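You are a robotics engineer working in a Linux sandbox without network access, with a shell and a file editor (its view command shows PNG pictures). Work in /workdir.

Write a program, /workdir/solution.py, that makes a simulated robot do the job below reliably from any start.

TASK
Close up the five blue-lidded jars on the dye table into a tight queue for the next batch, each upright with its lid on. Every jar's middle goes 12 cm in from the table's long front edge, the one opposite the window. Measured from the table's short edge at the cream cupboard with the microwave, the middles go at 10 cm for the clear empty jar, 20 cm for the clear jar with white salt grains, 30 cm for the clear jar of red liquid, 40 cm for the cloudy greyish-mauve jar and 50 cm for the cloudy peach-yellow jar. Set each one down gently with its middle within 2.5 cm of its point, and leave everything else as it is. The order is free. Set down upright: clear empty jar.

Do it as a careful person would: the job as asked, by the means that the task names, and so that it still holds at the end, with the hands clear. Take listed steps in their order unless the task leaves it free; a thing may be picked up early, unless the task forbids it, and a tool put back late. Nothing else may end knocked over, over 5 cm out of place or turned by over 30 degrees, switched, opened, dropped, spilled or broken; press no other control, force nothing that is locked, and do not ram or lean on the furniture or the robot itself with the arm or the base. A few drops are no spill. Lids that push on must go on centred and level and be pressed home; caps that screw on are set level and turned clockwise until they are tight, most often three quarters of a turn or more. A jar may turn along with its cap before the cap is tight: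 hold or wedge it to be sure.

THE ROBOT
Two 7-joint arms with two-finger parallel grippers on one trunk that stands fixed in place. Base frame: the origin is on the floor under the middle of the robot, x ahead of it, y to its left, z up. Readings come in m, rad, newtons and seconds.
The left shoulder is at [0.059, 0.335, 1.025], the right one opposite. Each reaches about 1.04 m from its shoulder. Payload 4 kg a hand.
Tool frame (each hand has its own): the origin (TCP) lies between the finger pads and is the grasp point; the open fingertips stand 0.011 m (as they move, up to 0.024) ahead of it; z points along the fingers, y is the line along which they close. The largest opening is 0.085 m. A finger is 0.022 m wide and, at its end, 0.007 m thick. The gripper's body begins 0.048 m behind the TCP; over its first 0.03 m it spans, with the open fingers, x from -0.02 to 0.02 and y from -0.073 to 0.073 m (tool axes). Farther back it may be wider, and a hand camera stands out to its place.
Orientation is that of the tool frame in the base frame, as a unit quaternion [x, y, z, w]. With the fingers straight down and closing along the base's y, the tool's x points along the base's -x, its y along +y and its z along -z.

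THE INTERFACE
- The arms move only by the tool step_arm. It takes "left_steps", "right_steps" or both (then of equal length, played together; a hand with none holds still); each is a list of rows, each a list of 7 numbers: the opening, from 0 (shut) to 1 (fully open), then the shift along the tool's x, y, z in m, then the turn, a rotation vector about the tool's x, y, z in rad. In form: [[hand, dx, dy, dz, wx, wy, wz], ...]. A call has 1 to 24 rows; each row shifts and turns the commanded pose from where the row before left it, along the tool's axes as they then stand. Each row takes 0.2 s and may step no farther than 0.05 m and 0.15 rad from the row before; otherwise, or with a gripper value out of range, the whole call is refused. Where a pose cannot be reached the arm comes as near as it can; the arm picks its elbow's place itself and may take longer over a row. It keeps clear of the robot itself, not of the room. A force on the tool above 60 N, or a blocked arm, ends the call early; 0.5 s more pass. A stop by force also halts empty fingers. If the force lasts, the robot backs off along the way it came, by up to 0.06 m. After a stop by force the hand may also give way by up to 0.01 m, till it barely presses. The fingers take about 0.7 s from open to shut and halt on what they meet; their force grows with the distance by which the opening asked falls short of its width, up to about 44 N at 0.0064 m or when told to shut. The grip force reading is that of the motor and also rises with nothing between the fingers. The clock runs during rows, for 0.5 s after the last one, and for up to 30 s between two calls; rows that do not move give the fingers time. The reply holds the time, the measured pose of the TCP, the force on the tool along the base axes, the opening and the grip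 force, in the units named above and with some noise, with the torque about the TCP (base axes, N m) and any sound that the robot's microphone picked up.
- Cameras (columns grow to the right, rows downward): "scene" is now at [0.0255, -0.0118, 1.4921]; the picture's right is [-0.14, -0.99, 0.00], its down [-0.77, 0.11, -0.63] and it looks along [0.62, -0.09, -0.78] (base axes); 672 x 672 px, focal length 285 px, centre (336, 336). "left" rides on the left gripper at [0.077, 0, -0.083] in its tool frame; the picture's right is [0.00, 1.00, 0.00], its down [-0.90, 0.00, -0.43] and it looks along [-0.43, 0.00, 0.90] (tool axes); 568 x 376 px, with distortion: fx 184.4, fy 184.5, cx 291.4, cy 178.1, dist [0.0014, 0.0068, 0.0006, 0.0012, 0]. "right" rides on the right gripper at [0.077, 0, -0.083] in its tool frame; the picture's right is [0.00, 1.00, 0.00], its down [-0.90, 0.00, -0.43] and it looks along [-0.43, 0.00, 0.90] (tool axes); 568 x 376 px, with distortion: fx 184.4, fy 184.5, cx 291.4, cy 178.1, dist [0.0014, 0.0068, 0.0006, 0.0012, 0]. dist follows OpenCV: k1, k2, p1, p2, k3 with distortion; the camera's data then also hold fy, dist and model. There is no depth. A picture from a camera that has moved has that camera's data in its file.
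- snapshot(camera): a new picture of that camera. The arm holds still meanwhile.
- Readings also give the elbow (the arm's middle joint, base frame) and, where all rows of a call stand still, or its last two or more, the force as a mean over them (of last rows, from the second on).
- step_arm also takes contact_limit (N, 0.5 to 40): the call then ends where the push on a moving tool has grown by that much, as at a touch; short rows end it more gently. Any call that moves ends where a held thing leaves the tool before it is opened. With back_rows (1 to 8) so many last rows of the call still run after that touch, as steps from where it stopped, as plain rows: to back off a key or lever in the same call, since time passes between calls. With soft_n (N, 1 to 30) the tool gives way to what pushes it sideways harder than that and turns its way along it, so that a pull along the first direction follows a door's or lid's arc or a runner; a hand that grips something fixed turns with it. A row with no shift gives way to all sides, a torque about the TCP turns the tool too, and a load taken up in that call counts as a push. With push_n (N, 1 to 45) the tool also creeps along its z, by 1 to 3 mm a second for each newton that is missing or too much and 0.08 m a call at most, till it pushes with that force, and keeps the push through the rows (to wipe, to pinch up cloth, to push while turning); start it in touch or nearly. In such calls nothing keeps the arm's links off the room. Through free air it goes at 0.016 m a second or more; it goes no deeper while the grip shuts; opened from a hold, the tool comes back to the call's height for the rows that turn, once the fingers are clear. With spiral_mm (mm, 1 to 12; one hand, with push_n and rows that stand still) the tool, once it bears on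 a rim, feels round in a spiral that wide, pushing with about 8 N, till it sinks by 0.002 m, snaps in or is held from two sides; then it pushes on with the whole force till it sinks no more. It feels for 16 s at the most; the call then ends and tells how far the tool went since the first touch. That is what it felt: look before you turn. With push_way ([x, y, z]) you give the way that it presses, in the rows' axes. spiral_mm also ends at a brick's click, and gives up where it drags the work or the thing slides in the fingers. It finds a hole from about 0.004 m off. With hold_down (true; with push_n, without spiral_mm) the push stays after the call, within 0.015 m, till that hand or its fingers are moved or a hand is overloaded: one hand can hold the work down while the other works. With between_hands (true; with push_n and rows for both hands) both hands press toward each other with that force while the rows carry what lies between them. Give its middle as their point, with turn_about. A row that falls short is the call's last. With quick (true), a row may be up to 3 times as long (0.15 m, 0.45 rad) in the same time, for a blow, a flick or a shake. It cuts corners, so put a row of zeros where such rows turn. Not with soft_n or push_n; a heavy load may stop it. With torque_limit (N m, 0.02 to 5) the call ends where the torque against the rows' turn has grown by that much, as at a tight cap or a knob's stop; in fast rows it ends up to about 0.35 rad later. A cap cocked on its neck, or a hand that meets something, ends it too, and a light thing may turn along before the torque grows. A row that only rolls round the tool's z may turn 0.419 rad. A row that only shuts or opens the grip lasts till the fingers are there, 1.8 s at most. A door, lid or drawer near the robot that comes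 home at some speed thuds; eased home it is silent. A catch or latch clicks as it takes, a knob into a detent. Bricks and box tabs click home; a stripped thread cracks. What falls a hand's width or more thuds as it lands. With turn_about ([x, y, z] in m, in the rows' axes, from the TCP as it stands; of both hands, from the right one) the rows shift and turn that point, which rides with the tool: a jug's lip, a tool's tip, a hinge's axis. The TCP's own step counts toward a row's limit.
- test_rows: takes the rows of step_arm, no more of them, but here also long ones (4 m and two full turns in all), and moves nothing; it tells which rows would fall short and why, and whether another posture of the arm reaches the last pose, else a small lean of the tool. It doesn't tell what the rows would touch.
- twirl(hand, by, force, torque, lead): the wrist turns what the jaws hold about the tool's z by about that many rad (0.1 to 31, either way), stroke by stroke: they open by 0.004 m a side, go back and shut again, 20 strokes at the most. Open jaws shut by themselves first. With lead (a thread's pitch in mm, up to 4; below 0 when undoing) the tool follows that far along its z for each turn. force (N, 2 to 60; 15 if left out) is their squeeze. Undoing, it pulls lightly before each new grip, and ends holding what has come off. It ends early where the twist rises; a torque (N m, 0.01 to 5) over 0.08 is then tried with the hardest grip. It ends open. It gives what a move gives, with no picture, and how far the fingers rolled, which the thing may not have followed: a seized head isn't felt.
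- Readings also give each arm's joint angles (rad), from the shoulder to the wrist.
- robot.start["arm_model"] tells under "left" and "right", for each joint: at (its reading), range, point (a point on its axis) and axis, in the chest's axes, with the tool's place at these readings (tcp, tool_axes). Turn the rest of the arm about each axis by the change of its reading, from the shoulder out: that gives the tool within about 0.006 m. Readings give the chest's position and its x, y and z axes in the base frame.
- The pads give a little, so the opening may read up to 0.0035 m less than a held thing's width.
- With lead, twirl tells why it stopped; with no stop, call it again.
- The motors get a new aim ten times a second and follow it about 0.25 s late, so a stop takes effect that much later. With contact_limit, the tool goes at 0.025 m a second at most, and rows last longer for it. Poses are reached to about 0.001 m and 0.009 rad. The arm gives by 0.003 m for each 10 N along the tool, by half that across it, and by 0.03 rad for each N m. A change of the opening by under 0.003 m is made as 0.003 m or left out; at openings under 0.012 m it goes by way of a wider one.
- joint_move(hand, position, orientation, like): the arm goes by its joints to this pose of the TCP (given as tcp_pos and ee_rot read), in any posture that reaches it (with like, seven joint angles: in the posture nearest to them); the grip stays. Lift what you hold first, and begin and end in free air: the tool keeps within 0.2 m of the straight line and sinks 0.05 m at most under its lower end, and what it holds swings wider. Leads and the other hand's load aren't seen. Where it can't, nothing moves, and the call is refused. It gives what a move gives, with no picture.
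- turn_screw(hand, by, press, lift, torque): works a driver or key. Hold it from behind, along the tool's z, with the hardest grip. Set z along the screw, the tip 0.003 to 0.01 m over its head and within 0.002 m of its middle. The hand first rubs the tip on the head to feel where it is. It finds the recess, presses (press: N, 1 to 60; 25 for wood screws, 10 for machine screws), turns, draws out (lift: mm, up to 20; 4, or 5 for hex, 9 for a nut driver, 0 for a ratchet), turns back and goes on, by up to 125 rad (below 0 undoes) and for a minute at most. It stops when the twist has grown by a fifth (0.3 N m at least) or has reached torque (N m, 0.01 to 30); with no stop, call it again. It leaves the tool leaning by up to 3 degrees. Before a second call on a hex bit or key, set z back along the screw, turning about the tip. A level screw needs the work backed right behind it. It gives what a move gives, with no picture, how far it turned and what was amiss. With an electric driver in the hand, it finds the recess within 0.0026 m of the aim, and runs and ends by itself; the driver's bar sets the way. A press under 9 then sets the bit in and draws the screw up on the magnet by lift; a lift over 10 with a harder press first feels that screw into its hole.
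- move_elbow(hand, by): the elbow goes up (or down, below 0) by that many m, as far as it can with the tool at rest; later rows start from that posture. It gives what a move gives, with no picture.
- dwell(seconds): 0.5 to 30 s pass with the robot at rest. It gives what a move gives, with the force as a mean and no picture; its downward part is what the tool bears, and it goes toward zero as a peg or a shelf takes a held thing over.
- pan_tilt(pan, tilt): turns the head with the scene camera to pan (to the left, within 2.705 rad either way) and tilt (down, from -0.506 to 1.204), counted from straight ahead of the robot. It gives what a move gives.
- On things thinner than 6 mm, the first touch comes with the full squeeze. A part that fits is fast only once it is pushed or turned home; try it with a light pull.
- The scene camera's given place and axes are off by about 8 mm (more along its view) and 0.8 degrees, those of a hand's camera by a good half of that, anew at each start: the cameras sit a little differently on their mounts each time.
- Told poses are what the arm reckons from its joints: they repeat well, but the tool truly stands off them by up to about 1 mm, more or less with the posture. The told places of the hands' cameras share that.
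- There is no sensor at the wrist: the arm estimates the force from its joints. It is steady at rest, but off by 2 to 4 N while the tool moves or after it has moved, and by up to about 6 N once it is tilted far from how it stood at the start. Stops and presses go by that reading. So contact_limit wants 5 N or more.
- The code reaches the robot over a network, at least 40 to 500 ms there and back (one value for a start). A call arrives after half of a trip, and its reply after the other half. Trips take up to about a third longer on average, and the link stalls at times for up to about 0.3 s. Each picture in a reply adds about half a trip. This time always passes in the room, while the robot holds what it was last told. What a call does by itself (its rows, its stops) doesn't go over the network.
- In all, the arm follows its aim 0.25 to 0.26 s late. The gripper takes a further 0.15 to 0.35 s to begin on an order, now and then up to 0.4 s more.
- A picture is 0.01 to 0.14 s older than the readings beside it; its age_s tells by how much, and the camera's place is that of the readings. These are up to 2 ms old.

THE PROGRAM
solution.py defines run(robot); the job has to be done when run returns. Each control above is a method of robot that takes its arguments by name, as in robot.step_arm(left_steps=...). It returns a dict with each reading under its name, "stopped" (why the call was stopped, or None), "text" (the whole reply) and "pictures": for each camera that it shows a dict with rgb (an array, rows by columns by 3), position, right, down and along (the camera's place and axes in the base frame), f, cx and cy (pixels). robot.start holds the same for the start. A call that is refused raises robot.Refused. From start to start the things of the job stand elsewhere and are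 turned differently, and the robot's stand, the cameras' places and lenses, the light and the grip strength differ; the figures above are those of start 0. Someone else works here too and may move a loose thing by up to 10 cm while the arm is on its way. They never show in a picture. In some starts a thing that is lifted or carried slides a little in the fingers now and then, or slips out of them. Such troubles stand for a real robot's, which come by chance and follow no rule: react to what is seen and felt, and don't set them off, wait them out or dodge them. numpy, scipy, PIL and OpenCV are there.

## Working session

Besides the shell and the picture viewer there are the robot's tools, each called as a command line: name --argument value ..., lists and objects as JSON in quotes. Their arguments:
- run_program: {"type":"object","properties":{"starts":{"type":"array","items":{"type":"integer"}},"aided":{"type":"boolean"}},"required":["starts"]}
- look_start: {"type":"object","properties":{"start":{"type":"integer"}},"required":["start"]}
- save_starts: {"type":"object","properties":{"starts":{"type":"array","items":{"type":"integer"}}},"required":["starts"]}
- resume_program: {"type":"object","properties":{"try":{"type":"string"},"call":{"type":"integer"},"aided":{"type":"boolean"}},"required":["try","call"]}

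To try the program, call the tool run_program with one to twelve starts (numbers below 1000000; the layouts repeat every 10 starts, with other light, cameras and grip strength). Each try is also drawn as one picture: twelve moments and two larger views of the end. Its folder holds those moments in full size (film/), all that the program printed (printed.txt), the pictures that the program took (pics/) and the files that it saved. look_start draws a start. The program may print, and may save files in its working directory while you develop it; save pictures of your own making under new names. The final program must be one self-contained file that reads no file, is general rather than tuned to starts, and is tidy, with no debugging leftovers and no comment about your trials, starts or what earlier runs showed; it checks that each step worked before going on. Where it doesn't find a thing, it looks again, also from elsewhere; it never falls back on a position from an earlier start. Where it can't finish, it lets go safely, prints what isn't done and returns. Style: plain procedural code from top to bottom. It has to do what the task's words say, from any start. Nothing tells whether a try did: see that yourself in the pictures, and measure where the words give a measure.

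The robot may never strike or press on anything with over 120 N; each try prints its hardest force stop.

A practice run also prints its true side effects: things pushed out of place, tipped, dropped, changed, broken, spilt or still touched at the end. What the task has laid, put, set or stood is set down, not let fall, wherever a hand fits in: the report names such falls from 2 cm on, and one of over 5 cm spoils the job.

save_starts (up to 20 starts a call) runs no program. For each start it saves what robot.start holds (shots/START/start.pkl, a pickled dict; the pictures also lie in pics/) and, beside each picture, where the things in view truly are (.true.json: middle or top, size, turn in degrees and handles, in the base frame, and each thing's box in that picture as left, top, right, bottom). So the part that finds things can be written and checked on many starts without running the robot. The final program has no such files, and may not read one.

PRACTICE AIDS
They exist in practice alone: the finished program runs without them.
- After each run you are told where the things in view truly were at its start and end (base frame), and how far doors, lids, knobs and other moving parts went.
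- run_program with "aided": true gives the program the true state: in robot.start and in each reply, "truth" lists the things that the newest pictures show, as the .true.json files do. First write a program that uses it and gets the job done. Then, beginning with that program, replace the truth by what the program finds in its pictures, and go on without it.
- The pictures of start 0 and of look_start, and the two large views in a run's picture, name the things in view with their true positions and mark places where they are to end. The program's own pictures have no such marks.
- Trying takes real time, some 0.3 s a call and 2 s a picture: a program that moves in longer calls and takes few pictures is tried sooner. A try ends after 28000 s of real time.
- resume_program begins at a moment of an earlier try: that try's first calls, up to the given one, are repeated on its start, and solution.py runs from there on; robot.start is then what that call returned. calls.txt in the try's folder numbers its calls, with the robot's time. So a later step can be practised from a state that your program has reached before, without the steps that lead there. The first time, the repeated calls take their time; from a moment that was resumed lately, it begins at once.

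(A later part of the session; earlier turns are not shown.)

View /workdir/pics/m0.png

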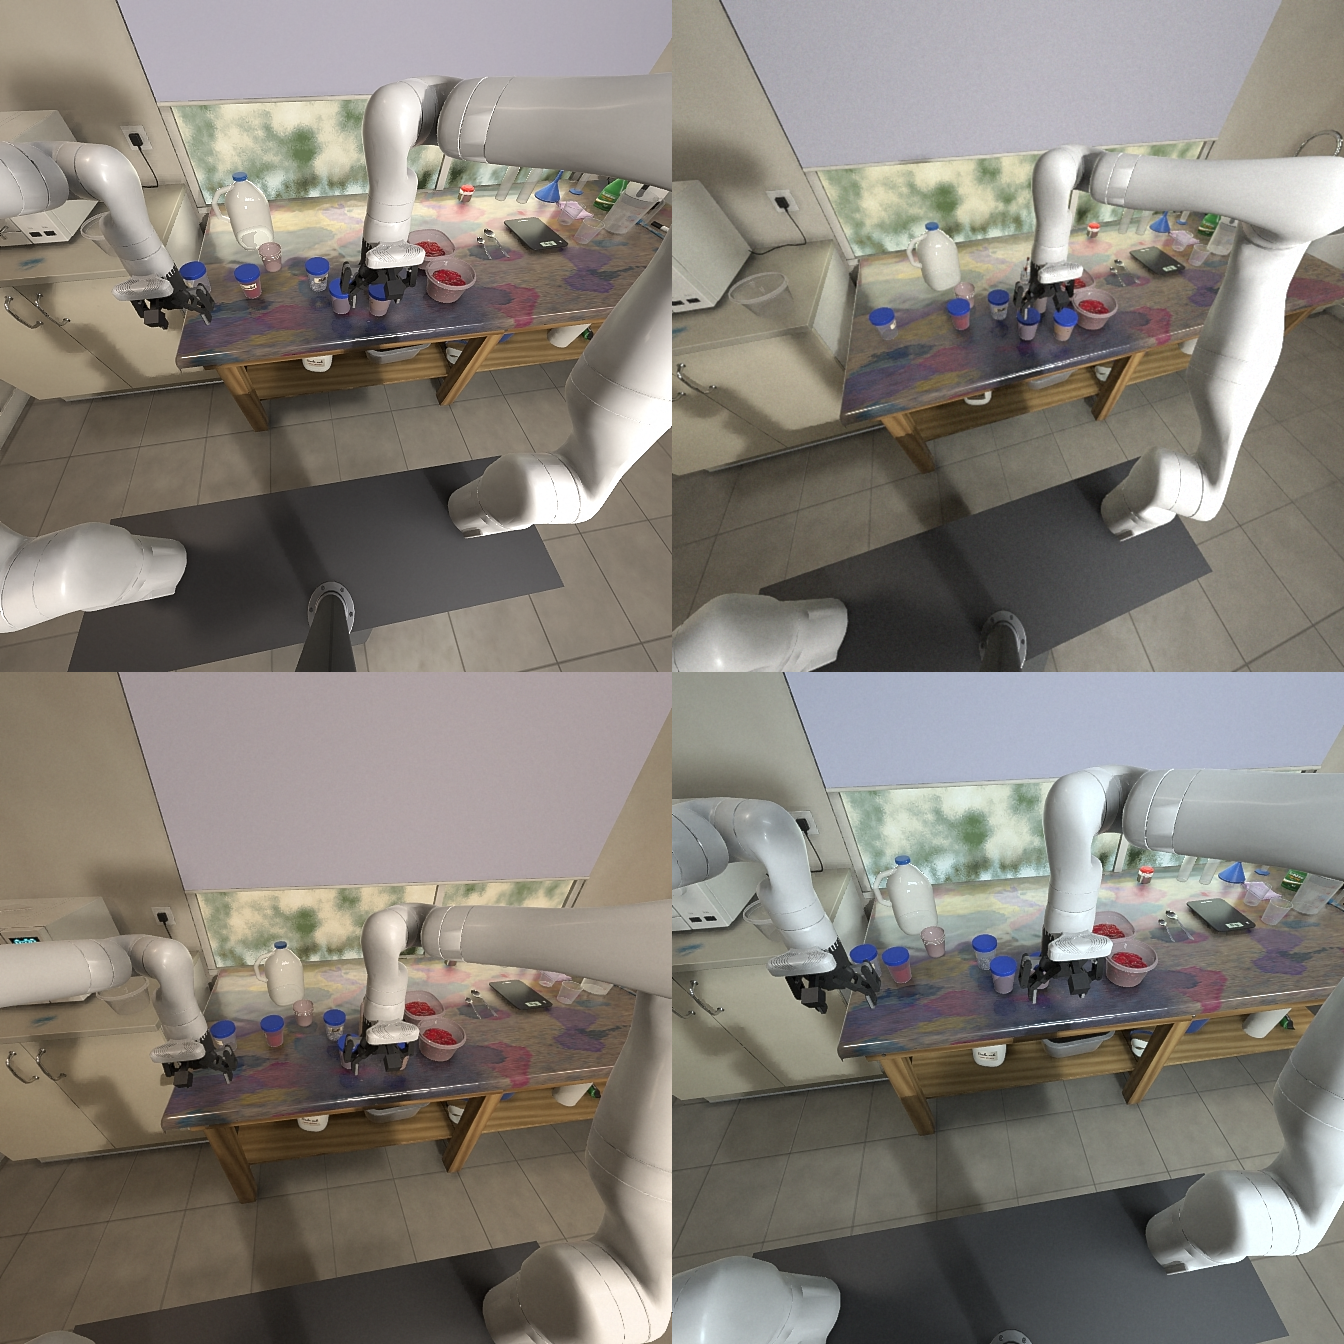

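View /workdir/pics/m1.png

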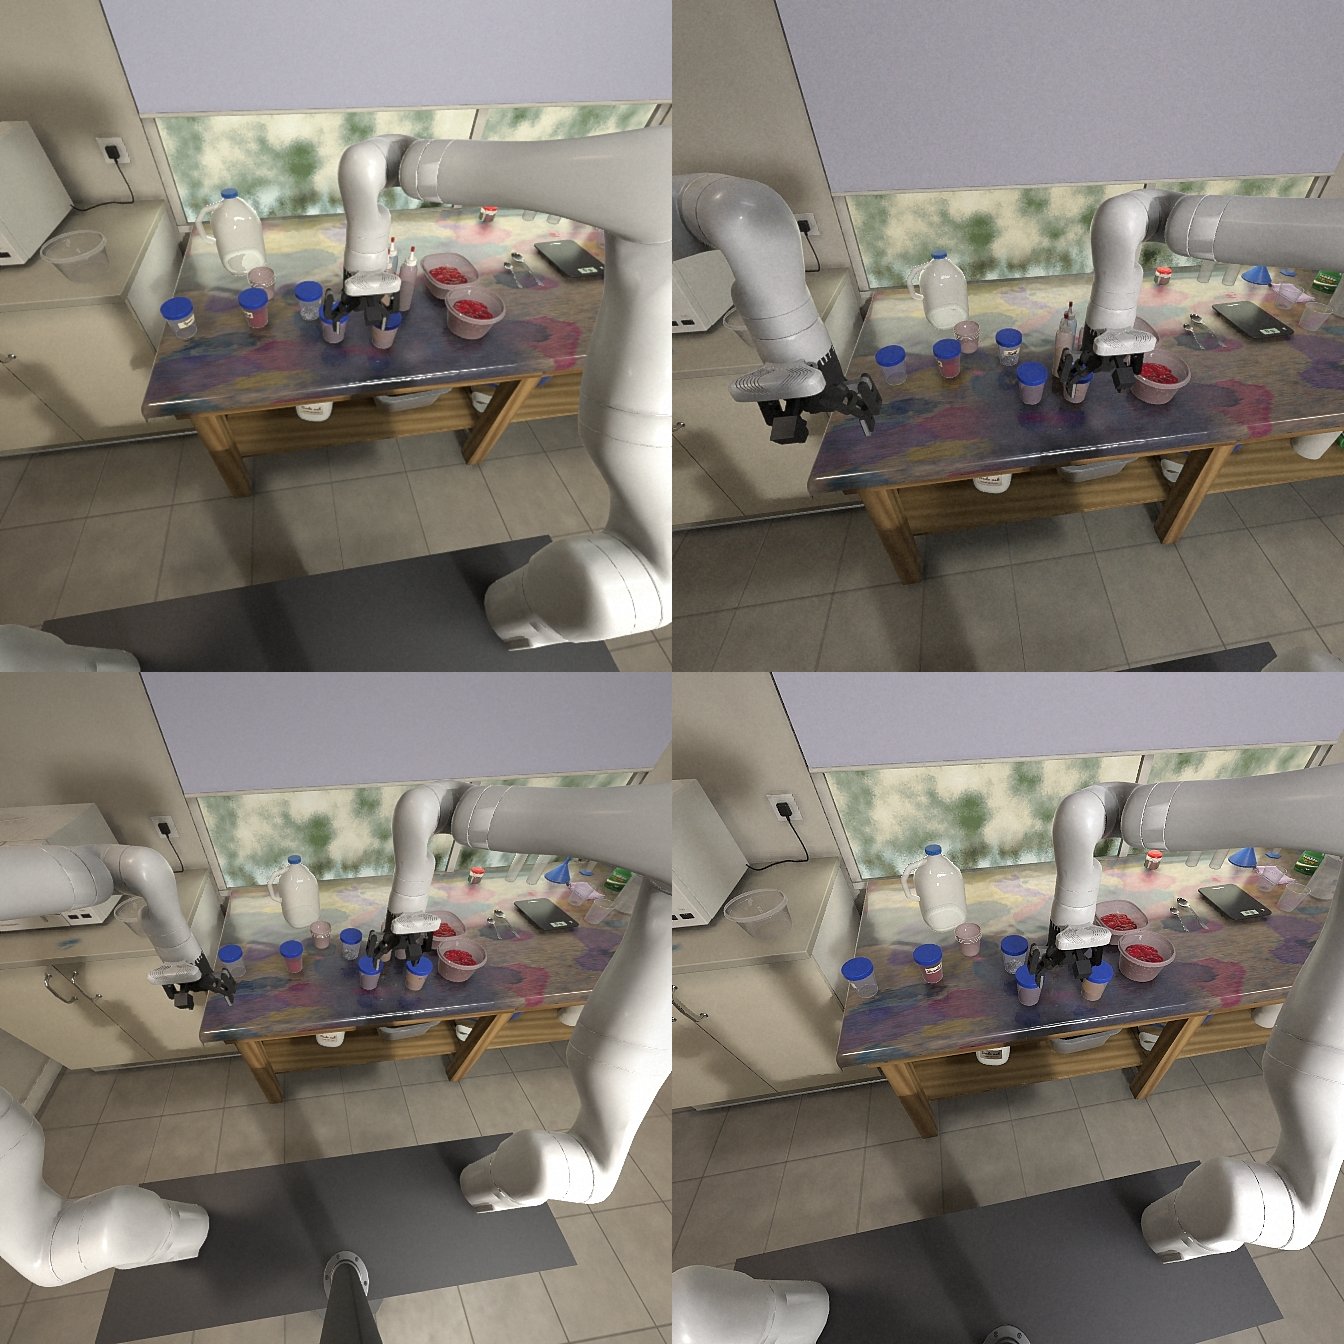

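View /workdir/pics/m2.png

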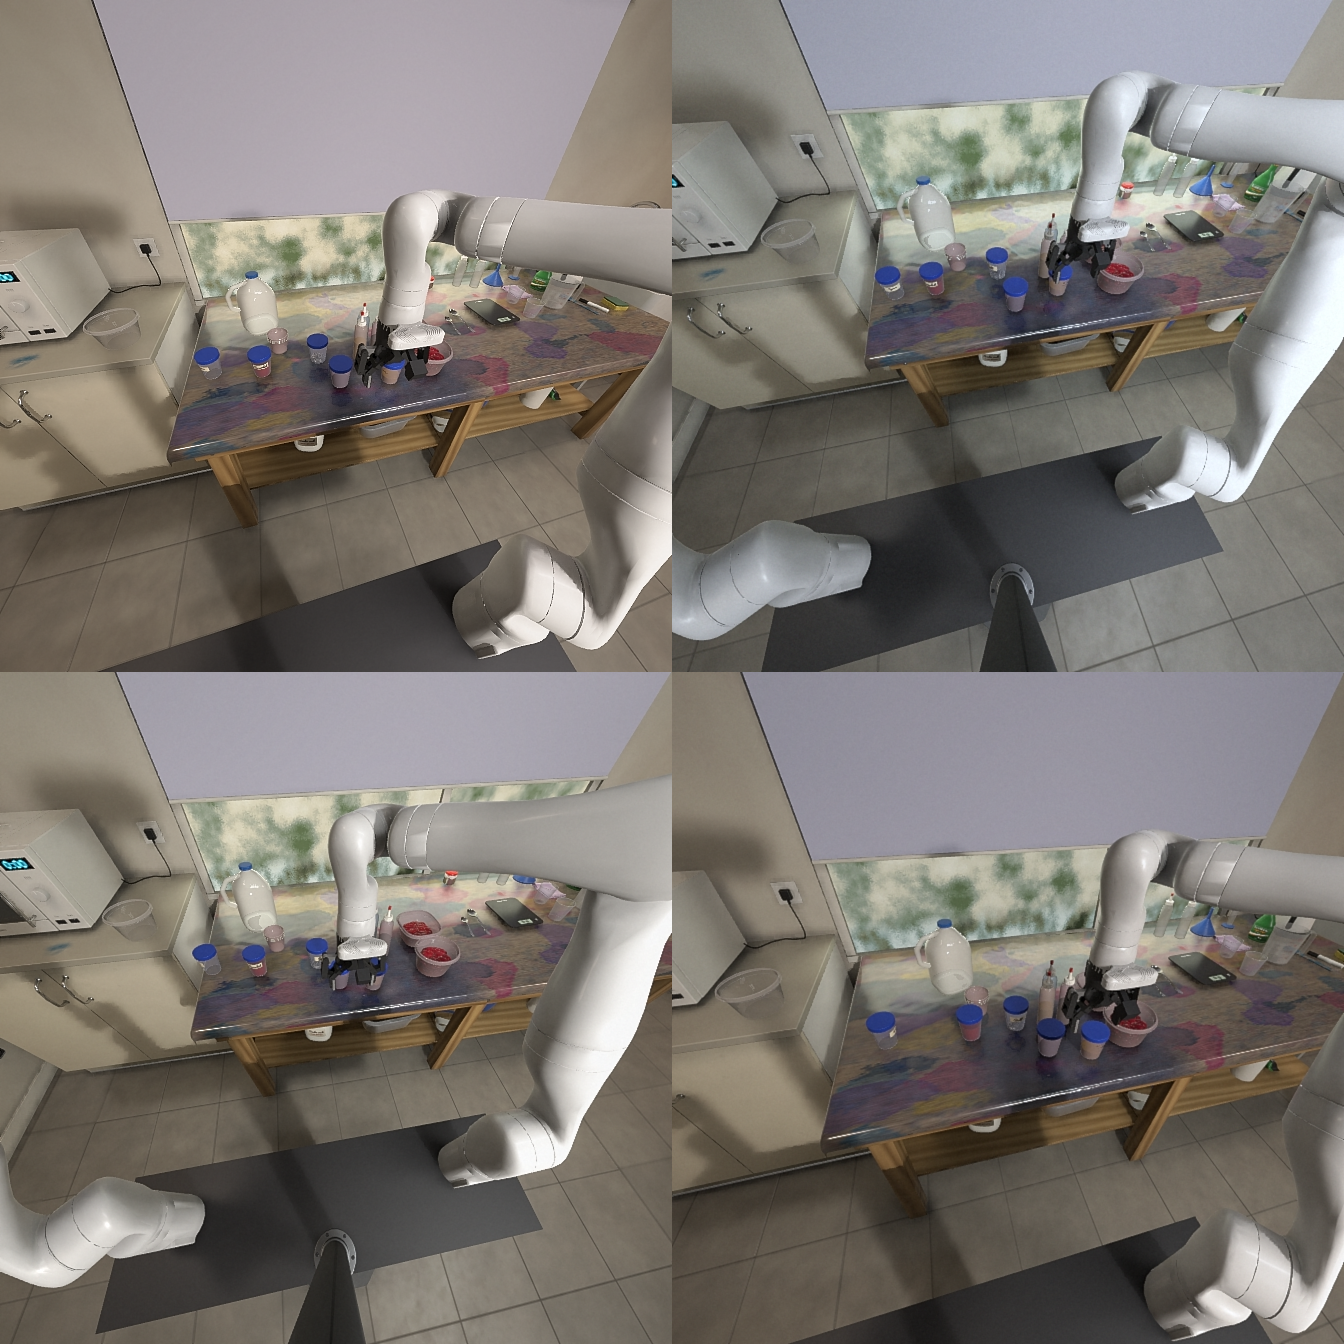

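```bash
cd /workdir; python3 -c "
import json,pickle
for s in range(20):
    d=pickle.load(open(f'shots/{s}/start.pkl','rb'))
    print('==',s,d['left_tcp_pos'],d['right_tcp_pos'],d['head pan, tilt'], d['pictures']['scene']['f'], d['pictures']['left']['f'], d['left_ee_rot'], d['right_ee_rot'])
    seen={}
    for c in ['scene','left','right']:
        for t in json.load(open(f'shots/{s}/pics/000_{c}.true.json'))['things']:
            if t['name'] in('jar lid','nozzle cap','red nozzle tip'):continue
            seen[t['name']]=t
    if s>=5:
      print('    '+'; '.join(f\"{n} {t.get('centre',t.get('top'))[:2] if t.get('centre',t.get('top')) else t}\" + ('' if 'jar' in n or 'bottle' in n else str(t.get('yaw'))) for n,t in sorted(seen.items())))
"
python3 -c "
from PIL import Image
W=Image.new('RGB',(1400,1400))
im=Image.open('shots/4/pics/000_scene.png').crop((130,200,480,430)).resize((1400,920),Image.LANCZOS); W.paste(im,(0,0))
im=Image.open('shots/11/pics/000_scene.png').crop((160,290,510,410)).resize((1400,480),Image.LANCZOS); W.paste(im,(0,920))
W.save('pics/z.png')
W=Image.new('RGB',(1136,752*2))
W.paste(Image.open('shots/4/pics/000_right.png').resize((1136,752),Image.LANCZOS),(0,0))
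W.paste(Image.open('shots/2/pics/000_left.png').resize((1136,752),Image.LANCZOS),(0,752))
W.save('pics/z2.png')
"
```

```text
== 0 [0.4833, 0.2503, 1.0111] [0.4295, -0.163, 1.0725] [-0.143, 0.895] 285.1 184.4 [0.0, 1.0, 0.0, 0.001] [-0.001, 1.0, 0.0, 0.0]
== 1 [0.3352, 0.5436, 1.0799] [0.4777, -0.259, 1.0615] [-0.284, 0.829] 268.0 184.4 [0.001, 1.0, 0.001, 0.001] [0.001, 1.0, 0.0, 0.0]
== 2 [0.49, 0.234, 0.9977] [0.4357, -0.1475, 1.0458] [-0.141, 0.635] 282.7 184.4 [0.001, 1.0, 0.0, 0.0] [0.001, 1.0, 0.0, 0.0]
== 3 [0.4894, 0.2359, 1.0533] [0.4292, -0.1656, 1.0792] [-0.145, 0.824] 320.6 184.4 [0.0, 1.0, 0.0, 0.0] [0.0, 1.0, 0.0, 0.0]
== 4 [0.3838, 0.6745, 1.0355] [0.5259, -0.1366, 1.012] [-0.152, 0.794] 345.2 184.4 [0.0, 1.0, -0.001, 0.0] [0.0, 1.0, 0.002, 0.001]
== 5 [0.4153, 0.1974, 1.0949] [0.4916, -0.2331, 1.0446] [-0.143, 0.63] 347.3 184.4 [0.001, 1.0, 0.0, 0.002] [0.001, 1.0, 0.0, 0.0]
    dyeing area [0.91, -0.14]-90.0; empty dye jar [0.847, 0.217]; fuchsia dye bottle [0.806, -0.337]; fuchsia dye jar [0.717, -0.161]; lemon yellow dye jar [0.706, -0.281]; pink cloth bundle [0.696, -0.502]None; round dye tub [0.696, -0.501]-80.0; salt jar [0.883, -0.123]; washed scarlet jar [0.856, 0.06]; yellow dye bottle [0.802, -0.267]
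== 6 [0.48, 0.2545, 1.0016] [0.5058, -0.1988, 1.047] [-0.119, 0.888] 276.2 184.4 [0.0, 1.0, 0.0, 0.0] [0.0, 1.0, 0.0, 0.0]
    dyeing area [0.91, -0.14]-90.0; empty dye jar [0.801, 0.28]; fuchsia dye bottle [0.806, -0.336]; fuchsia dye jar [0.676, -0.184]; lemon yellow dye jar [0.651, -0.339]; pink cloth bundle [0.696, -0.502]None; round dye tub [0.696, -0.501]-80.0; salt jar [0.836, -0.145]; turquoise dye bottle [0.86, -0.295]; washed scarlet jar [0.794, 0.071]; yellow dye bottle [0.802, -0.267]
== 7 [0.3189, 0.5615, 1.0549] [0.4967, -0.2207, 1.0112] [-0.187, 0.848] 326.0 184.4 [0.0, 1.0, 0.001, 0.0] [0.0, 1.0, 0.0, 0.0]
    dyeing area [0.91, -0.19]-90.0; empty dye jar [0.757, 0.264]; fuchsia dye bottle [0.806, -0.387]; fuchsia dye jar [0.641, -0.192]; lemon yellow dye jar [0.625, -0.374]; pink cloth bundle [0.696, -0.552]None; round dye tub [0.696, -0.551]-80.0; salt jar [0.776, -0.176]; turquoise dye bottle [0.86, -0.345]; washed scarlet jar [0.782, 0.074]; yellow dye bottle [0.802, -0.317]
== 8 [0.4188, 0.6401, 1.0416] [0.397, -0.2318, 1.1056] [-0.241, 0.654] 268.4 184.4 [0.001, 1.0, 0.0, 0.0] [0.0, 1.0, 0.0, 0.001]
    dyeing area [0.91, -0.19]-90.0; empty dye jar [0.831, 0.232]; fuchsia dye jar [0.686, -0.21]; lemon yellow dye jar [0.663, -0.389]; salt jar [0.827, -0.157]; washed scarlet jar [0.8, 0.056]
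== 9 [0.411, 0.6477, 1.048] [0.4738, -0.2656, 1.075] [-0.197, 0.918] 275.8 184.4 [0.0, 1.0, 0.0, 0.0] [0.0, 1.0, 0.0, 0.0]
    dyeing area [0.91, -0.19]-90.0; empty dye jar [0.809, 0.238]; fuchsia dye bottle [0.806, -0.387]; fuchsia dye jar [0.664, -0.17]; lemon yellow dye jar [0.707, -0.336]; pink cloth bundle [0.696, -0.552]None; round dye tub [0.696, -0.551]-80.0; salt jar [0.839, -0.141]; washed scarlet jar [0.803, 0.094]; yellow dye bottle [0.802, -0.317]
== 10 [0.383, 0.6757, 1.0296] [0.4421, -0.127, 1.0438] [-0.164, 0.899] 261.0 184.4 [0.0, 1.0, 0.0, 0.0] [0.0, 1.0, 0.0, 0.0]
    dyeing area [0.91, -0.14]-90.0; empty dye jar [0.824, 0.333]; fuchsia dye jar [0.671, -0.136]; lemon yellow dye jar [0.644, -0.255]; salt jar [0.789, -0.072]; washed scarlet jar [0.787, 0.157]; yellow dye bottle [0.802, -0.267]
== 11 [0.4352, 0.6197, 1.0466] [0.4523, -0.3022, 1.0796] [-0.23, 0.679] 310.7 184.4 [0.0, 1.0, 0.0, 0.0] [0.0, 1.0, 0.0, 0.001]
    dyeing area [0.86, -0.19]-90.0; empty dye jar [0.784, 0.185]; fuchsia dye bottle [0.756, -0.387]; fuchsia dye jar [0.641, -0.293]; lemon yellow dye jar [0.601, -0.413]; pink cloth bundle [0.646, -0.552]None; round dye tub [0.646, -0.551]-80.0; salt jar [0.77, -0.223]; washed scarlet jar [0.759, -0.074]; yellow dye bottle [0.752, -0.317]
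== 12 [0.2929, 0.5878, 1.0612] [0.4418, -0.1273, 1.039] [-0.087, 0.752] 349.5 184.4 [0.0, 1.0, 0.0, -0.001] [0.0, 1.0, 0.0, 0.0]
    dyeing area [0.91, -0.09]-90.0; empty dye jar [0.807, 0.282]; fuchsia dye bottle [0.806, -0.287]; fuchsia dye jar [0.678, -0.136]; lemon yellow dye jar [0.651, -0.295]; salt jar [0.82, -0.104]; washed scarlet jar [0.816, 0.117]; yellow dye bottle [0.802, -0.217]
== 13 [0.4948, 0.2252, 1.0536] [0.4478, -0.1064, 1.0456] [-0.154, 0.88] 346.5 184.4 [0.0, 1.0, 0.0, 0.0] [0.0, 1.0, 0.0, 0.0]
    dyeing area [0.96, -0.14]-90.0; empty dye jar [0.88, 0.317]; fuchsia dye jar [0.752, -0.104]; lemon yellow dye jar [0.755, -0.221]; salt jar [0.874, -0.061]; washed scarlet jar [0.851, 0.217]
== 14 [0.2973, 0.5843, 1.0602] [0.5196, -0.1584, 1.0147] [-0.15, 0.923] 304.6 184.4 [0.001, 1.0, 0.0, -0.001] [0.0, 1.0, 0.0, 0.0]
    dyeing area [0.91, -0.14]-90.0; empty dye jar [0.782, 0.305]; fuchsia dye bottle [0.806, -0.337]; fuchsia dye jar [0.708, -0.109]; lemon yellow dye jar [0.669, -0.241]; pink cloth bundle [0.696, -0.502]None; round dye tub [0.696, -0.501]-80.0; salt jar [0.809, -0.051]; turquoise dye bottle [0.86, -0.295]; washed scarlet jar [0.797, 0.104]; yellow dye bottle [0.802, -0.267]
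== 15 [0.4158, 0.1969, 1.0946] [0.4228, -0.1802, 1.0883] [-0.195, 0.855] 336.3 184.4 [0.0, 1.0, 0.0, 0.0] [-0.001, 1.0, 0.001, -0.001]
    dyeing area [0.91, -0.14]-90.0; empty dye jar [0.847, 0.217]; fuchsia dye jar [0.717, -0.161]; lemon yellow dye jar [0.706, -0.281]; salt jar [0.883, -0.123]; washed scarlet jar [0.856, 0.06]; yellow dye bottle [0.802, -0.267]
== 16 [0.4742, 0.2665, 1.0065] [0.4094, -0.2098, 1.0883] [-0.147, 0.738] 269.3 184.4 [0.0, 1.0, 0.0, 0.0] [0.0, 1.0, 0.0, 0.0]
    dyeing area [0.91, -0.14]-90.0; empty dye jar [0.801, 0.28]; fuchsia dye jar [0.676, -0.184]; lemon yellow dye jar [0.651, -0.339]; salt jar [0.836, -0.145]; washed scarlet jar [0.794, 0.071]
== 17 [0.3204, 0.5612, 1.0989] [0.4297, -0.1638, 1.085] [-0.23, 0.883] 331.1 184.4 [0.0, 1.0, 0.0, 0.0] [0.0, 1.0, 0.0, 0.0]
    empty dye jar [0.757, 0.264]; fuchsia dye jar [0.641, -0.192]; lemon yellow dye jar [0.625, -0.374]; salt jar [0.776, -0.176]; washed scarlet jar [0.782, 0.074]
== 18 [0.4299, 0.1635, 1.0725] [0.5063, -0.1966, 1.0236] [-0.187, 0.794] 271.1 184.4 [0.0, 1.0, 0.0, 0.0] [0.001, 1.0, 0.0, -0.001]
    empty dye jar [0.831, 0.232]; fuchsia dye bottle [0.806, -0.386]; fuchsia dye jar [0.686, -0.21]; lemon yellow dye jar [0.663, -0.389]; pink cloth bundle [0.696, -0.552]None; round dye tub [0.696, -0.551]-80.0; salt jar [0.827, -0.157]; turquoise dye bottle [0.86, -0.345]; washed scarlet jar [0.8, 0.056]; yellow dye bottle [0.802, -0.317]
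== 19 [0.5273, 0.2335, 1.0167] [0.4351, -0.1485, 1.0542] [-0.209, 0.656] 344.4 184.4 [0.0, 1.0, 0.0, 0.0] [0.0, 1.0, 0.0, 0.0]
    dyeing area [0.91, -0.19]-90.0; empty dye jar [0.809, 0.238]; fuchsia dye jar [0.664, -0.17]; lemon yellow dye jar [0.707, -0.336]; salt jar [0.839, -0.141]; washed scarlet jar [0.803, 0.094]; yellow dye bottle [0.802, -0.317]
```

View /workdir/pics/z.png

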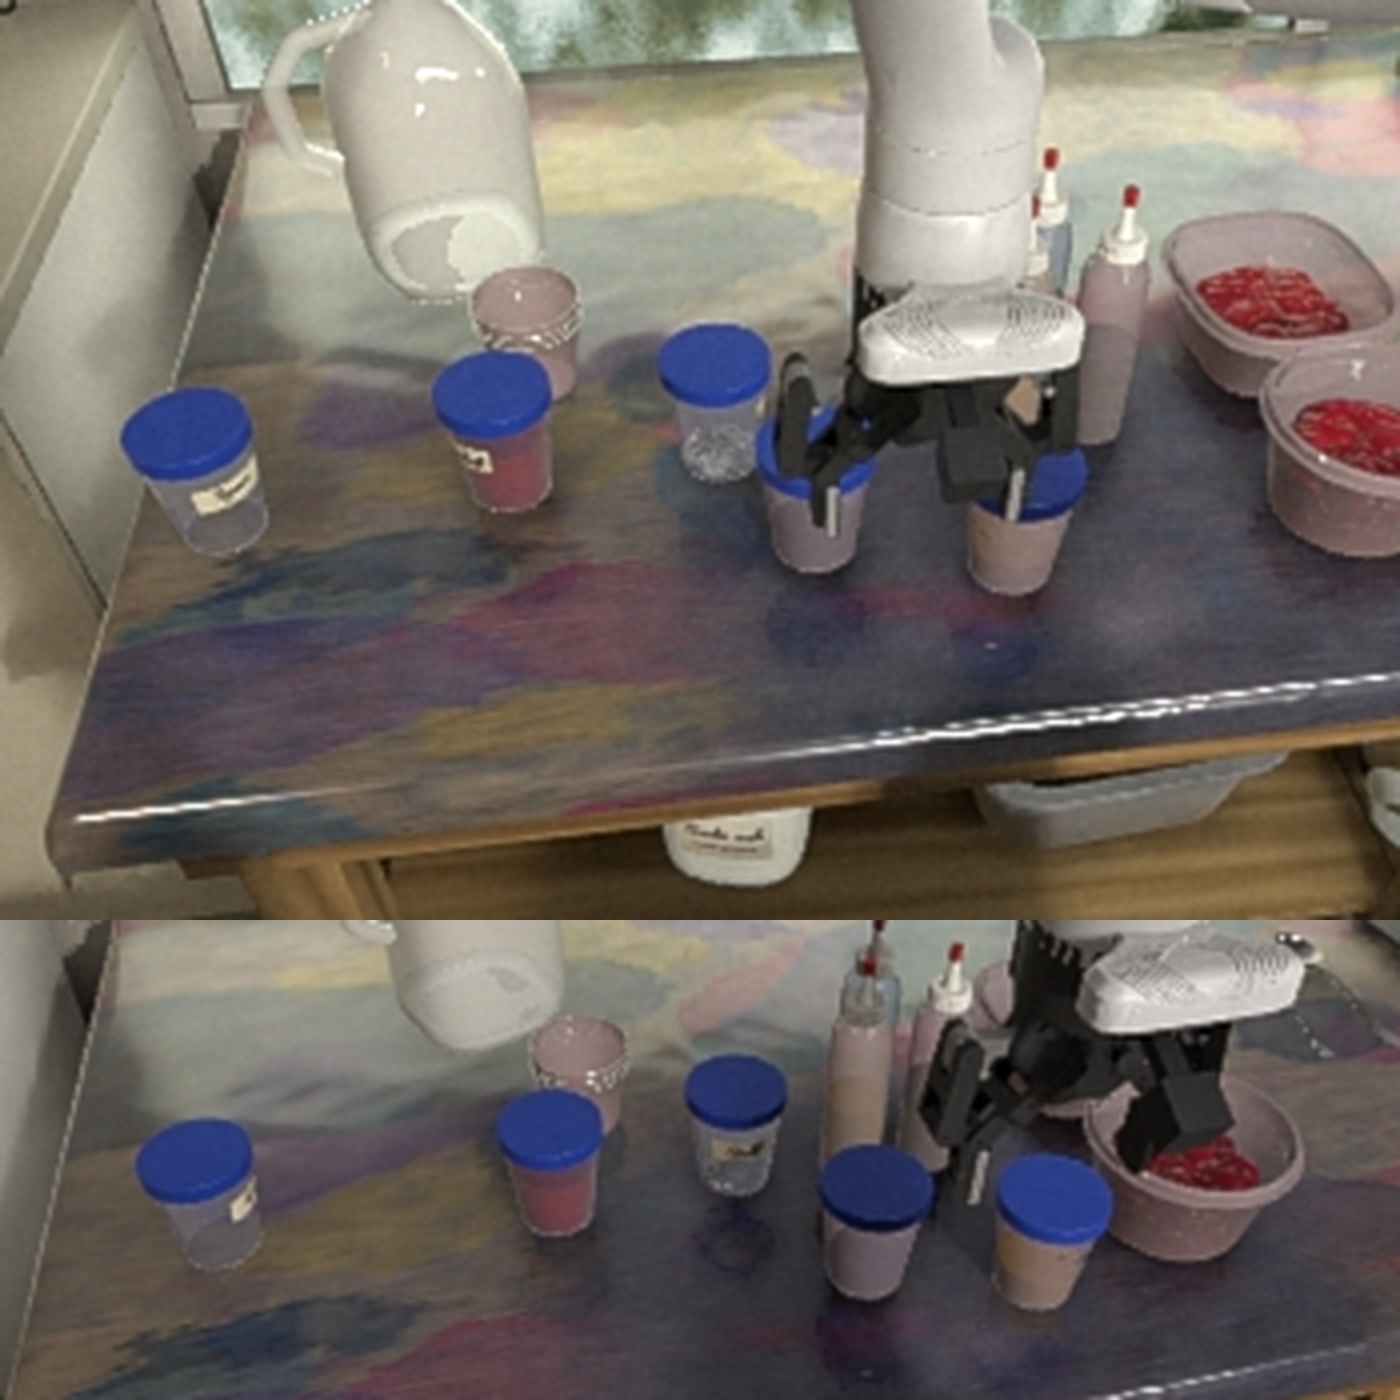

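View /workdir/pics/z2.png

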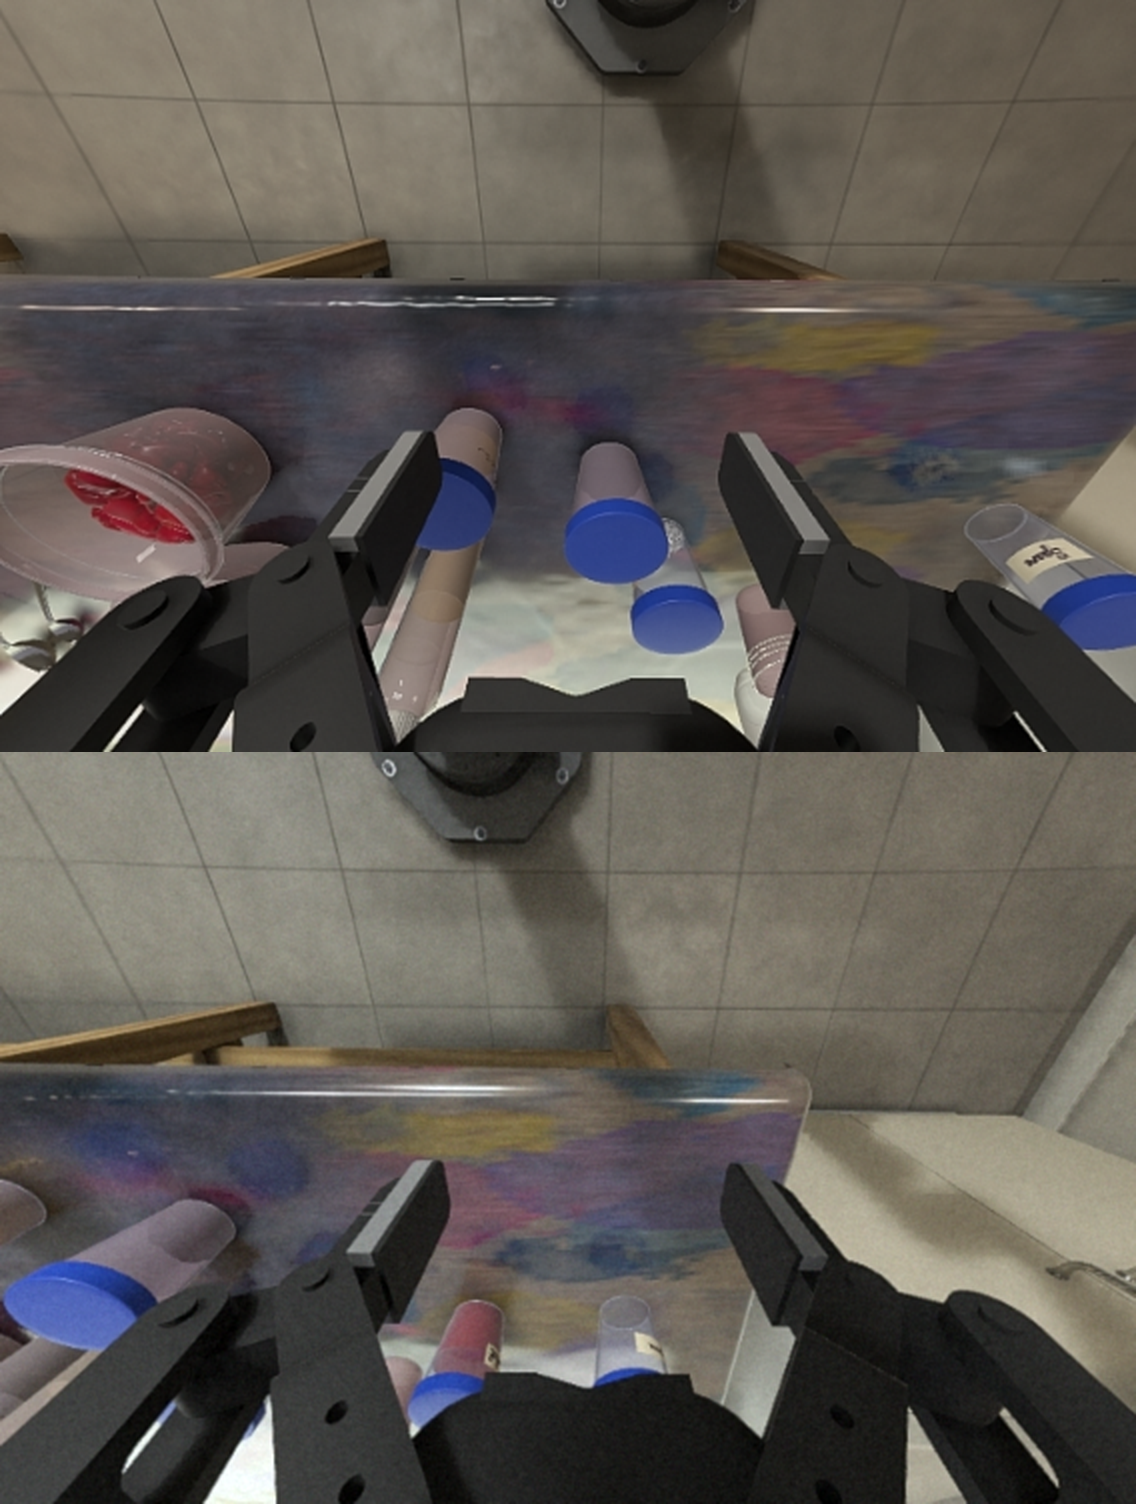

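```bash
mkdir -p /workdir/dev; cd /workdir; cat > dev/base.py <<'EOF'
import numpy as np, pickle, time
from scipy.spatial.transform import Rotation as Rot

def pose_of(r, hand):
    return np.array(r[hand+'_tcp_pos'], float), Rot.from_quat(r[hand+'_ee_rot']).as_matrix()

def side_rot(yaw, pitch):
    z = np.array([np.cos(yaw)*np.cos(pitch), np.sin(yaw)*np.cos(pitch), -np.sin(pitch)])
    y = np.array([np.sin(yaw), -np.cos(yaw), 0.0])
    return np.column_stack([np.cross(y, z), y, z])

def rows_to(p, R, p1, R1, grip, step=0.04, turn=0.14):
    w = Rot.from_matrix(R.T @ R1).as_rotvec()
    n = int(max(1, np.ceil(np.linalg.norm(p1-p)/step), np.ceil(np.linalg.norm(w)/turn)))
    dR = Rot.from_rotvec(w/n).as_matrix()
    rows = []
    for i in range(n):
        rows.append([grip, *map(float, R.T @ (p1-p)/n), *map(float, w/n)])
        R = R @ dR
    return rows

class S: pass
def go(robot, hand, p1, R1, grip=1.0, step=0.04, **kw):
    p, R = pose_of(S.r, hand)
    rows = rows_to(p, R, np.array(p1, float), R1, grip, step)
    for i in range(0, len(rows), 24):
        S.r = robot.step_arm(**{hand+'_steps': rows[i:i+24]}, **kw)
    p, R = pose_of(S.r, hand)
    print(hand, 'to', np.round(p1,3), 'err', np.round(p-p1,4), 'rot', np.round(Rot.from_matrix(R.T@R1).magnitude(),3), S.r['stopped'], 'q', S.r[hand+'_joint angles'], 'elb', S.r[hand+'_elbow'], 't', S.r['time'], list(S.r['pictures']))
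    return S.r
EOF
cat dev/base.py > solution.py; cat >> solution.py <<'EOF'

def run(robot):
    S.r = robot.start
    print([m for m in dir(robot) if not m.startswith('_')])
    down = side_rot(np.pi, np.pi/2)
    print(down.round(2))
    print(side_rot(0, np.pi/2).round(2))
    r = go(robot, 'left', [0.6, 0.3, 1.15], pose_of(S.r,'left')[1])
    print(r['text'])
    r = robot.snapshot(camera='left'); print(r['text'], list(r))
    r = robot.joint_move(hand='left', position=[0.6,0.3,1.12], orientation=list(Rot.from_matrix(side_rot(0, 1.1)).as_quat())); S.r = r
    print(r['text'])
    robot.snapshot(camera='left')
    r = robot.joint_move(hand='right', position=[0.6,-0.25,1.12], orientation=list(Rot.from_matrix(side_rot(0, 1.1)).as_quat())); S.r = r
    print(r['text'])
    robot.snapshot(camera='right')
    robot.snapshot(camera='scene')
    go(robot, 'right', [0.5, -0.25, 0.95], side_rot(0, 0.45))
    go(robot, 'left', [0.6, 0.25, 0.9], side_rot(0, 0.45))
    robot.snapshot(camera='scene')
    robot.snapshot(camera='left')
    robot.snapshot(camera='right')
    p, R = pose_of(S.r, 'left')
    r = robot.test_rows(left_steps=[[1,0,0,-0.3,0,0,0]]); print(r)
EOF
```

```text
(no output)
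```

run_program --starts '[0]' --aided true

```text
start 0: the program ran to its end; ended at 26 s after 13 calls; force stops 0; side effects: none; picture: runs/002_start0/film.png
truly, at the start (base frame, m): empty dye jar middle [0.824, 0.333, 0.846], turned -155.0 degrees; dyeing area top [0.91, -0.14, 0.8], turned -90.0 degrees; salt jar middle [0.789, -0.072, 0.846], turned -68.0 degrees; washed scarlet jar middle [0.787, 0.157, 0.846], turned -96.0 degrees; fuchsia dye jar middle [0.671, -0.136, 0.846], turned 135.0 degrees; lemon yellow dye jar middle [0.644, -0.255, 0.846], turned -176.0 degrees; jar lid middle [0.644, -0.255, 0.888], turned -176.0 degrees; jar lid middle [0.671, -0.136, 0.888], turned 135.0 degrees; jar lid middle [0.787, 0.157, 0.888], turned -96.0 degrees; jar lid middle [0.824, 0.333, 0.888], turned -155.0 degrees; jar lid middle [0.789, -0.072, 0.888], turned -68.0 degrees; nozzle cap middle [0.806, -0.337, 0.982], turned -90.0 degrees; yellow dye bottle middle [0.802, -0.267, 0.885], turned -90.0 degrees
truly, at the end (base frame, m): empty dye jar middle [0.824, 0.333, 0.846], turned -155.0 degrees; dyeing area top [0.91, -0.14, 0.8], turned -90.0 degrees; salt jar middle [0.789, -0.072, 0.846], turned -68.0 degrees; washed scarlet jar middle [0.787, 0.157, 0.846], turned -96.0 degrees; fuchsia dye jar middle [0.671, -0.136, 0.846], turned 135.0 degrees; lemon yellow dye jar middle [0.644, -0.255, 0.846], turned -176.0 degrees; jar lid middle [0.644, -0.255, 0.888], turned -176.0 degrees; jar lid middle [0.787, 0.157, 0.888], turned -96.0 degrees; jar lid middle [0.671, -0.136, 0.888], turned 135.0 degrees; jar lid middle [0.824, 0.333, 0.888], turned -155.0 degrees; nozzle cap middle [0.802, -0.267, 0.982], turned -90.0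 degrees; red nozzle tip middle [0.802, -0.267, 1.003], turned -90.0 degrees; nozzle cap middle [0.806, -0.337, 0.982], turned -90.0 degrees; red nozzle tip middle [0.806, -0.337, 1.003], turned -90.0 degrees; yellow dye bottle middle [0.802, -0.267, 0.885], turned -90.0 degrees; fuchsia dye bottle middle [0.806, -0.337, 0.885], turned -90.0 degrees
w 1 (row 1: joint 4 at its end (1 is at the shoulder); short by 0.252 m and 0.0 rad; no clear posture reaches the last pose from here; it does with the tool turned by [0.087, 0.192, 0.175] rad about the base axes)', 'truth': [{'name': 'empty dye jar', 'centre': [0.824, 0.333, 0.846], 'size': [0.074, 0.073, 0.092], 'yaw': -155.0, 'tilt': 0, 'foot_top_z': [0.8, 0.892]}, {'name': 'dyeing area', 'top': [0.91, -0.14, 0.8], 'size': [0.96, 0.66], 'yaw': -90.0}, {'name': 'salt jar', 'centre': [0.789, -0.072, 0.846], 'size': [0.074, 0.073, 0.092], 'yaw': -68.0, 'tilt': 0, 'foot_top_z': [0.8, 0.892]}, {'name': 'washed scarlet jar', 'centre': [0.787, 0.157, 0.846], 'size': [0.074, 0.073, 0.092], 'yaw': -96.0, 'tilt': 0, 'foot_top_z': [0.8, 0.892]}, {'name': 'fuchsia dye jar', 'centre': [0.671, -0.136, 0.846], 'size': [0.074, 0.073, 0.092], 'yaw': 135.0, 'tilt': 0, 'foot_top_z': [0.8, 0.892]}, {'name': 'lemon yellow dye jar', 'centre': [0.644, -0.255, 0.846], 'size': [0.074, 0.073, 0.092], 'yaw': -176.0, 'tilt': 0, 'foot_top_z': [0.8, 0.892]}, {'name': 'jar lid', 'centre': [0.644, -0.255, 0.888], 'size': [0.081, 0.08, 0.014], 'yaw': -176.0, 'tilt': 0, 'foot_top_z': [0.881, 0.895]}, {'name': 'jar lid', 'centre': [0.787, 0.157, 0.888], 'size': [0.081, 0.08, 0.014], 'yaw': -96.0, 'tilt': 0, 'foot_top_z': [0.881, 0.895]}, {'name': 'jar lid', 'centre': [0.671, -0.136, 0.888], 'size': [0.081, 0.08, 0.014], 'yaw': 135.0, 'tilt': 0, 'foot_top_z':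 [0.881, 0.895]}, {'name': 'jar lid', 'centre': [0.824, 0.333, 0.888], 'size': [0.081, 0.08, 0.014], 'yaw': -155.0, 'tilt': 0, 'foot_top_z': [0.881, 0.895]}, {'name': 'nozzle cap', 'centre': [0.802, -0.267, 0.982], 'size': [0.032, 0.032, 0.047], 'yaw': -90.0, 'tilt': 0, 'foot_top_z': [0.958, 1.005]}, {'name': 'red nozzle tip', 'centre': [0.802, -0.267, 1.003], 'size': [0.01, 0.01, 0.012], 'yaw': -90.0, 'tilt': 0, 'foot_top_z': [0.997, 1.009]}, {'name': 'nozzle cap', 'centre': [0.806, -0.337, 0.982], 'size': [0.032, 0.032, 0.047], 'yaw': -90.0, 'tilt': 0, 'foot_top_z': [0.958, 1.005]}, {'name': 'red nozzle tip', 'centre': [0.806, -0.337, 1.003], 'size': [0.01, 0.01, 0.012], 'yaw': -90.0, 'tilt': 0, 'foot_top_z': [0.997, 1.009]}, {'name': 'yellow dye bottle', 'centre': [0.802, -0.267, 0.885], 'size': [0.049, 0.049, 0.17], 'yaw': -90.0, 'tilt': 0, 'foot_top_z': [0.8, 0.97]}, {'name': 'fuchsia dye bottle', 'centre': [0.806, -0.337, 0.885], 'size': [0.049, 0.049, 0.17], 'yaw': -90.0, 'tilt': 0, 'foot_top_z': [0.8, 0.97]}], 'pictures': {}}
```

```bash
cd /workdir; ls -R runs/002_start0; cut -c1-700 runs/002_start0/printed.txt; cat runs/002_start0/calls.txt | cut -c1-200
```

```text
runs/002_start0:
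calls.txt
film
film.png
pics
printed.txt
solution.py

runs/002_start0/film:
00_0s.png
01_11s.png
02_11s.png
03_19s.png
04_19s.png
05_20s.png
06_20s.png
07_25s.png
08_25s.png
09_25s.png
10_25s.png
11_26s.png

runs/002_start0/pics:
000_left.json
000_left.png
000_right.json
000_right.png
000_scene.json
000_scene.png
002_left.json
002_left.png
005_left.json
005_left.png
008_right.json
008_right.png
009_scene.json
009_scene.png
013_scene.json
013_scene.png
014_left.json
014_left.png
015_right.json
015_right.png
['Refused', 'start']
[[-1.  0. -0.]
 [ 0.  1.  0.]
 [ 0.  0. -1.]]
[[ 1.  0.  0.]
 [ 0. -1.  0.]
 [ 0.  0. -1.]]
left to [0.6  0.3  1.15] err [-0.0008 -0.0004 -0.0004] rot 0.004 None q [-0.093, 0.63, -0.41, 0.679, 0.246, 1.864, 2.969] elb [0.304, 0.359, 1.3659] t 1.7 []
time: 1.7
left_tcp_pos: [0.5992, 0.2996, 1.1496]
left_ee_rot: [0.0, 1.0, -0.002, 0.0]
left_ft_force: [-0.8, -1.0, 0.3]
left_moment: [0.18, -0.07, 0.14]
left_gripper_width: 0.0853
left_finger_force: 0.1
left_joint angles: [-0.093, 0.63, -0.41, 0.679, 0.246, 1.864, 2.969]
left_elbow: [0.304, 0.359, 1.3659]
right_tcp_pos: [0.4294, -0.163, 1.0725]
right_ee_rot: [-0.001, 1.0, 0.0, 0.001]
right_ft_force: [0.5, 0.1, 0.0]
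right_moment: [0.01, 0.06, -0.05]
right_gripper_width: 0.0853
right_finger_force: 0.1
right_joint angles: [-0.143, 0.316, -0.78, 1.492, 0.223, 1.424, 2.498]
right_elbow: [0.1841, -0.3549, 1.426]
left joints allow a turn about the tool's z of: [0.175, -6.283]
chest position: [0.0003, -0.0002, 1.0246]
chest axes: [[1.0, 0.0, 0.0], [0.0, 1.0, 0.0001], [0.0, -0.0001, 1.0]]
head pan, tilt: [-0.143, 0.895]
taken ['stopped', 'text', 'taken', 'truth', 'pictures']
time: 11.0
left_tcp_pos: [0.6004, 0.3001, 1.1199]
left_ee_rot: [0.972, 0.0, 0.235, 0.002]
left_ft_force: [1.6, 0.6, -1.6]
left_moment: [0.03, 0.29, 0.0]
left_gripper_width: 0.0853
left_finger_force: 0.1
left_joint angles: [0.492, 0.222, 0.545, 1.504, -0.148, 0.974, 0.066]
left_elbow: [0.1471, 0.2901, 1.4349]
right_tcp_pos: [0.4294, -0.163, 1.0724]
right_ee_rot: [-0.001, 1.0, 0.0, 0.0]
right_ft_force: [0.2, 0.1, 0.3]
right_moment: [0.04, 0.01, -0.05]
right_gripper_width: 0.0853
right_finger_force: 0.1
right_joint angles: [-0.143, 0.316, -0.78, 1.491, 0.223, 1.426, 2.499]
right_elbow: [0.1841, -0.3549, 1.426]
chest position: [0.0003, -0.0001, 1.0246]
chest axes: [[1.0, 0.0, 0.0], [0.0, 1.0, 0.0], [0.0, 0.0, 1.0]]
head pan, tilt: [-0.143, 0.895]
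time: 19.3
left_tcp_pos: [0.6001, 0.2999, 1.12]
left_ee_rot: [0.972, 0.0, 0.235, 0.002]
left_ft_force: [1.3, 0.0, -0.9]
left_moment: [0.05, 0.24, 0.1]
left_gripper_width: 0.0853
left_finger_force: 0.0
left_joint angles: [0.492, 0.222, 0.545, 1.504, -0.148, 0.976, 0.066]
left_elbow: [0.1471, 0.2901, 1.4349]
right_tcp_pos: [0.5996, -0.2496, 1.1202]
right_ee_rot: [0.972, 0.0, 0.234, -0.002]
right_ft_force: [0.1, -0.5, -1.1]
right_moment: [0.17, 0.18, -0.1]
right_gripper_width: 0.0853
right_finger_force: 0.0
right_joint angles: [0.67, 0.246, 0.63, 1.484, -0.129, 0.988, -0.042]
right_elbow: [0.1469, -0.2691, 1.4319]
chest position: [0.0003, -0.0001, 1.0246]
chest axes: [[1.0, 0.0, 0.0], [0.0, 1.0, 0.0], [0.0, 0.0, 1.0]]
head pan, tilt: [-0.143, 0.895]
right to [ 0.5  -0.25  0.95] err [ 0.0198 -0.0009  0.0341] rot 0.131 None q [1.429, 0.447, 1.414, 2.529, 0.424, -0.525, -0.761] elb [0.097, -0.1461, 1.401] t 22.5 []
left to [0.6  0.25 0.9 ] err [-0.0009  0.0012  0.0003] rot 0.007 None q [0.555, 0.707, 0.358, 2.447, -0.166, -1.047, -0.243] elb [0.2971, 0.19, 1.3429] t 25.2 []
{'stopped': None, 'text': 'left hand would fall short: row 1 (row 1: joint 4 at its end (1 is at the shoulder); short by 0.252 m and 0.0 rad; no clear posture reaches the last pose from here; it does with the tool turned by [0.087, 0.192, 0.175] rad about the base axes)', 'left hand would fall short': 'row 1 (row 1: joint 4 at its end (1 is at the shoulder); short by 0.252 m and 0.0 rad; no clear posture reaches the last pose from here; it does with the tool turned by [0.087, 0.192, 0.175] rad about the base axes)', 'truth': [{'name': 'empty dye jar', 'centre': [0.824, 0.333, 0.846], 'size': [0.074, 0.073, 0.092], 'yaw': -155.0, 'tilt': 0, 'foot_top_z': [0.8, 0.892]}, {'name': 'dyeing area',
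1 1.7 s step_arm
2 1.8 s snapshot
3 11.0 s joint_move
4 11.2 s snapshot
5 19.3 s joint_move
6 19.5 s snapshot
7 19.7 s snapshot
8 22.5 s step_arm
9 25.2 s step_arm
10 25.4 s snapshot
11 25.6 s snapshot
12 25.8 s snapshot
13 26.0 s test_rows
```

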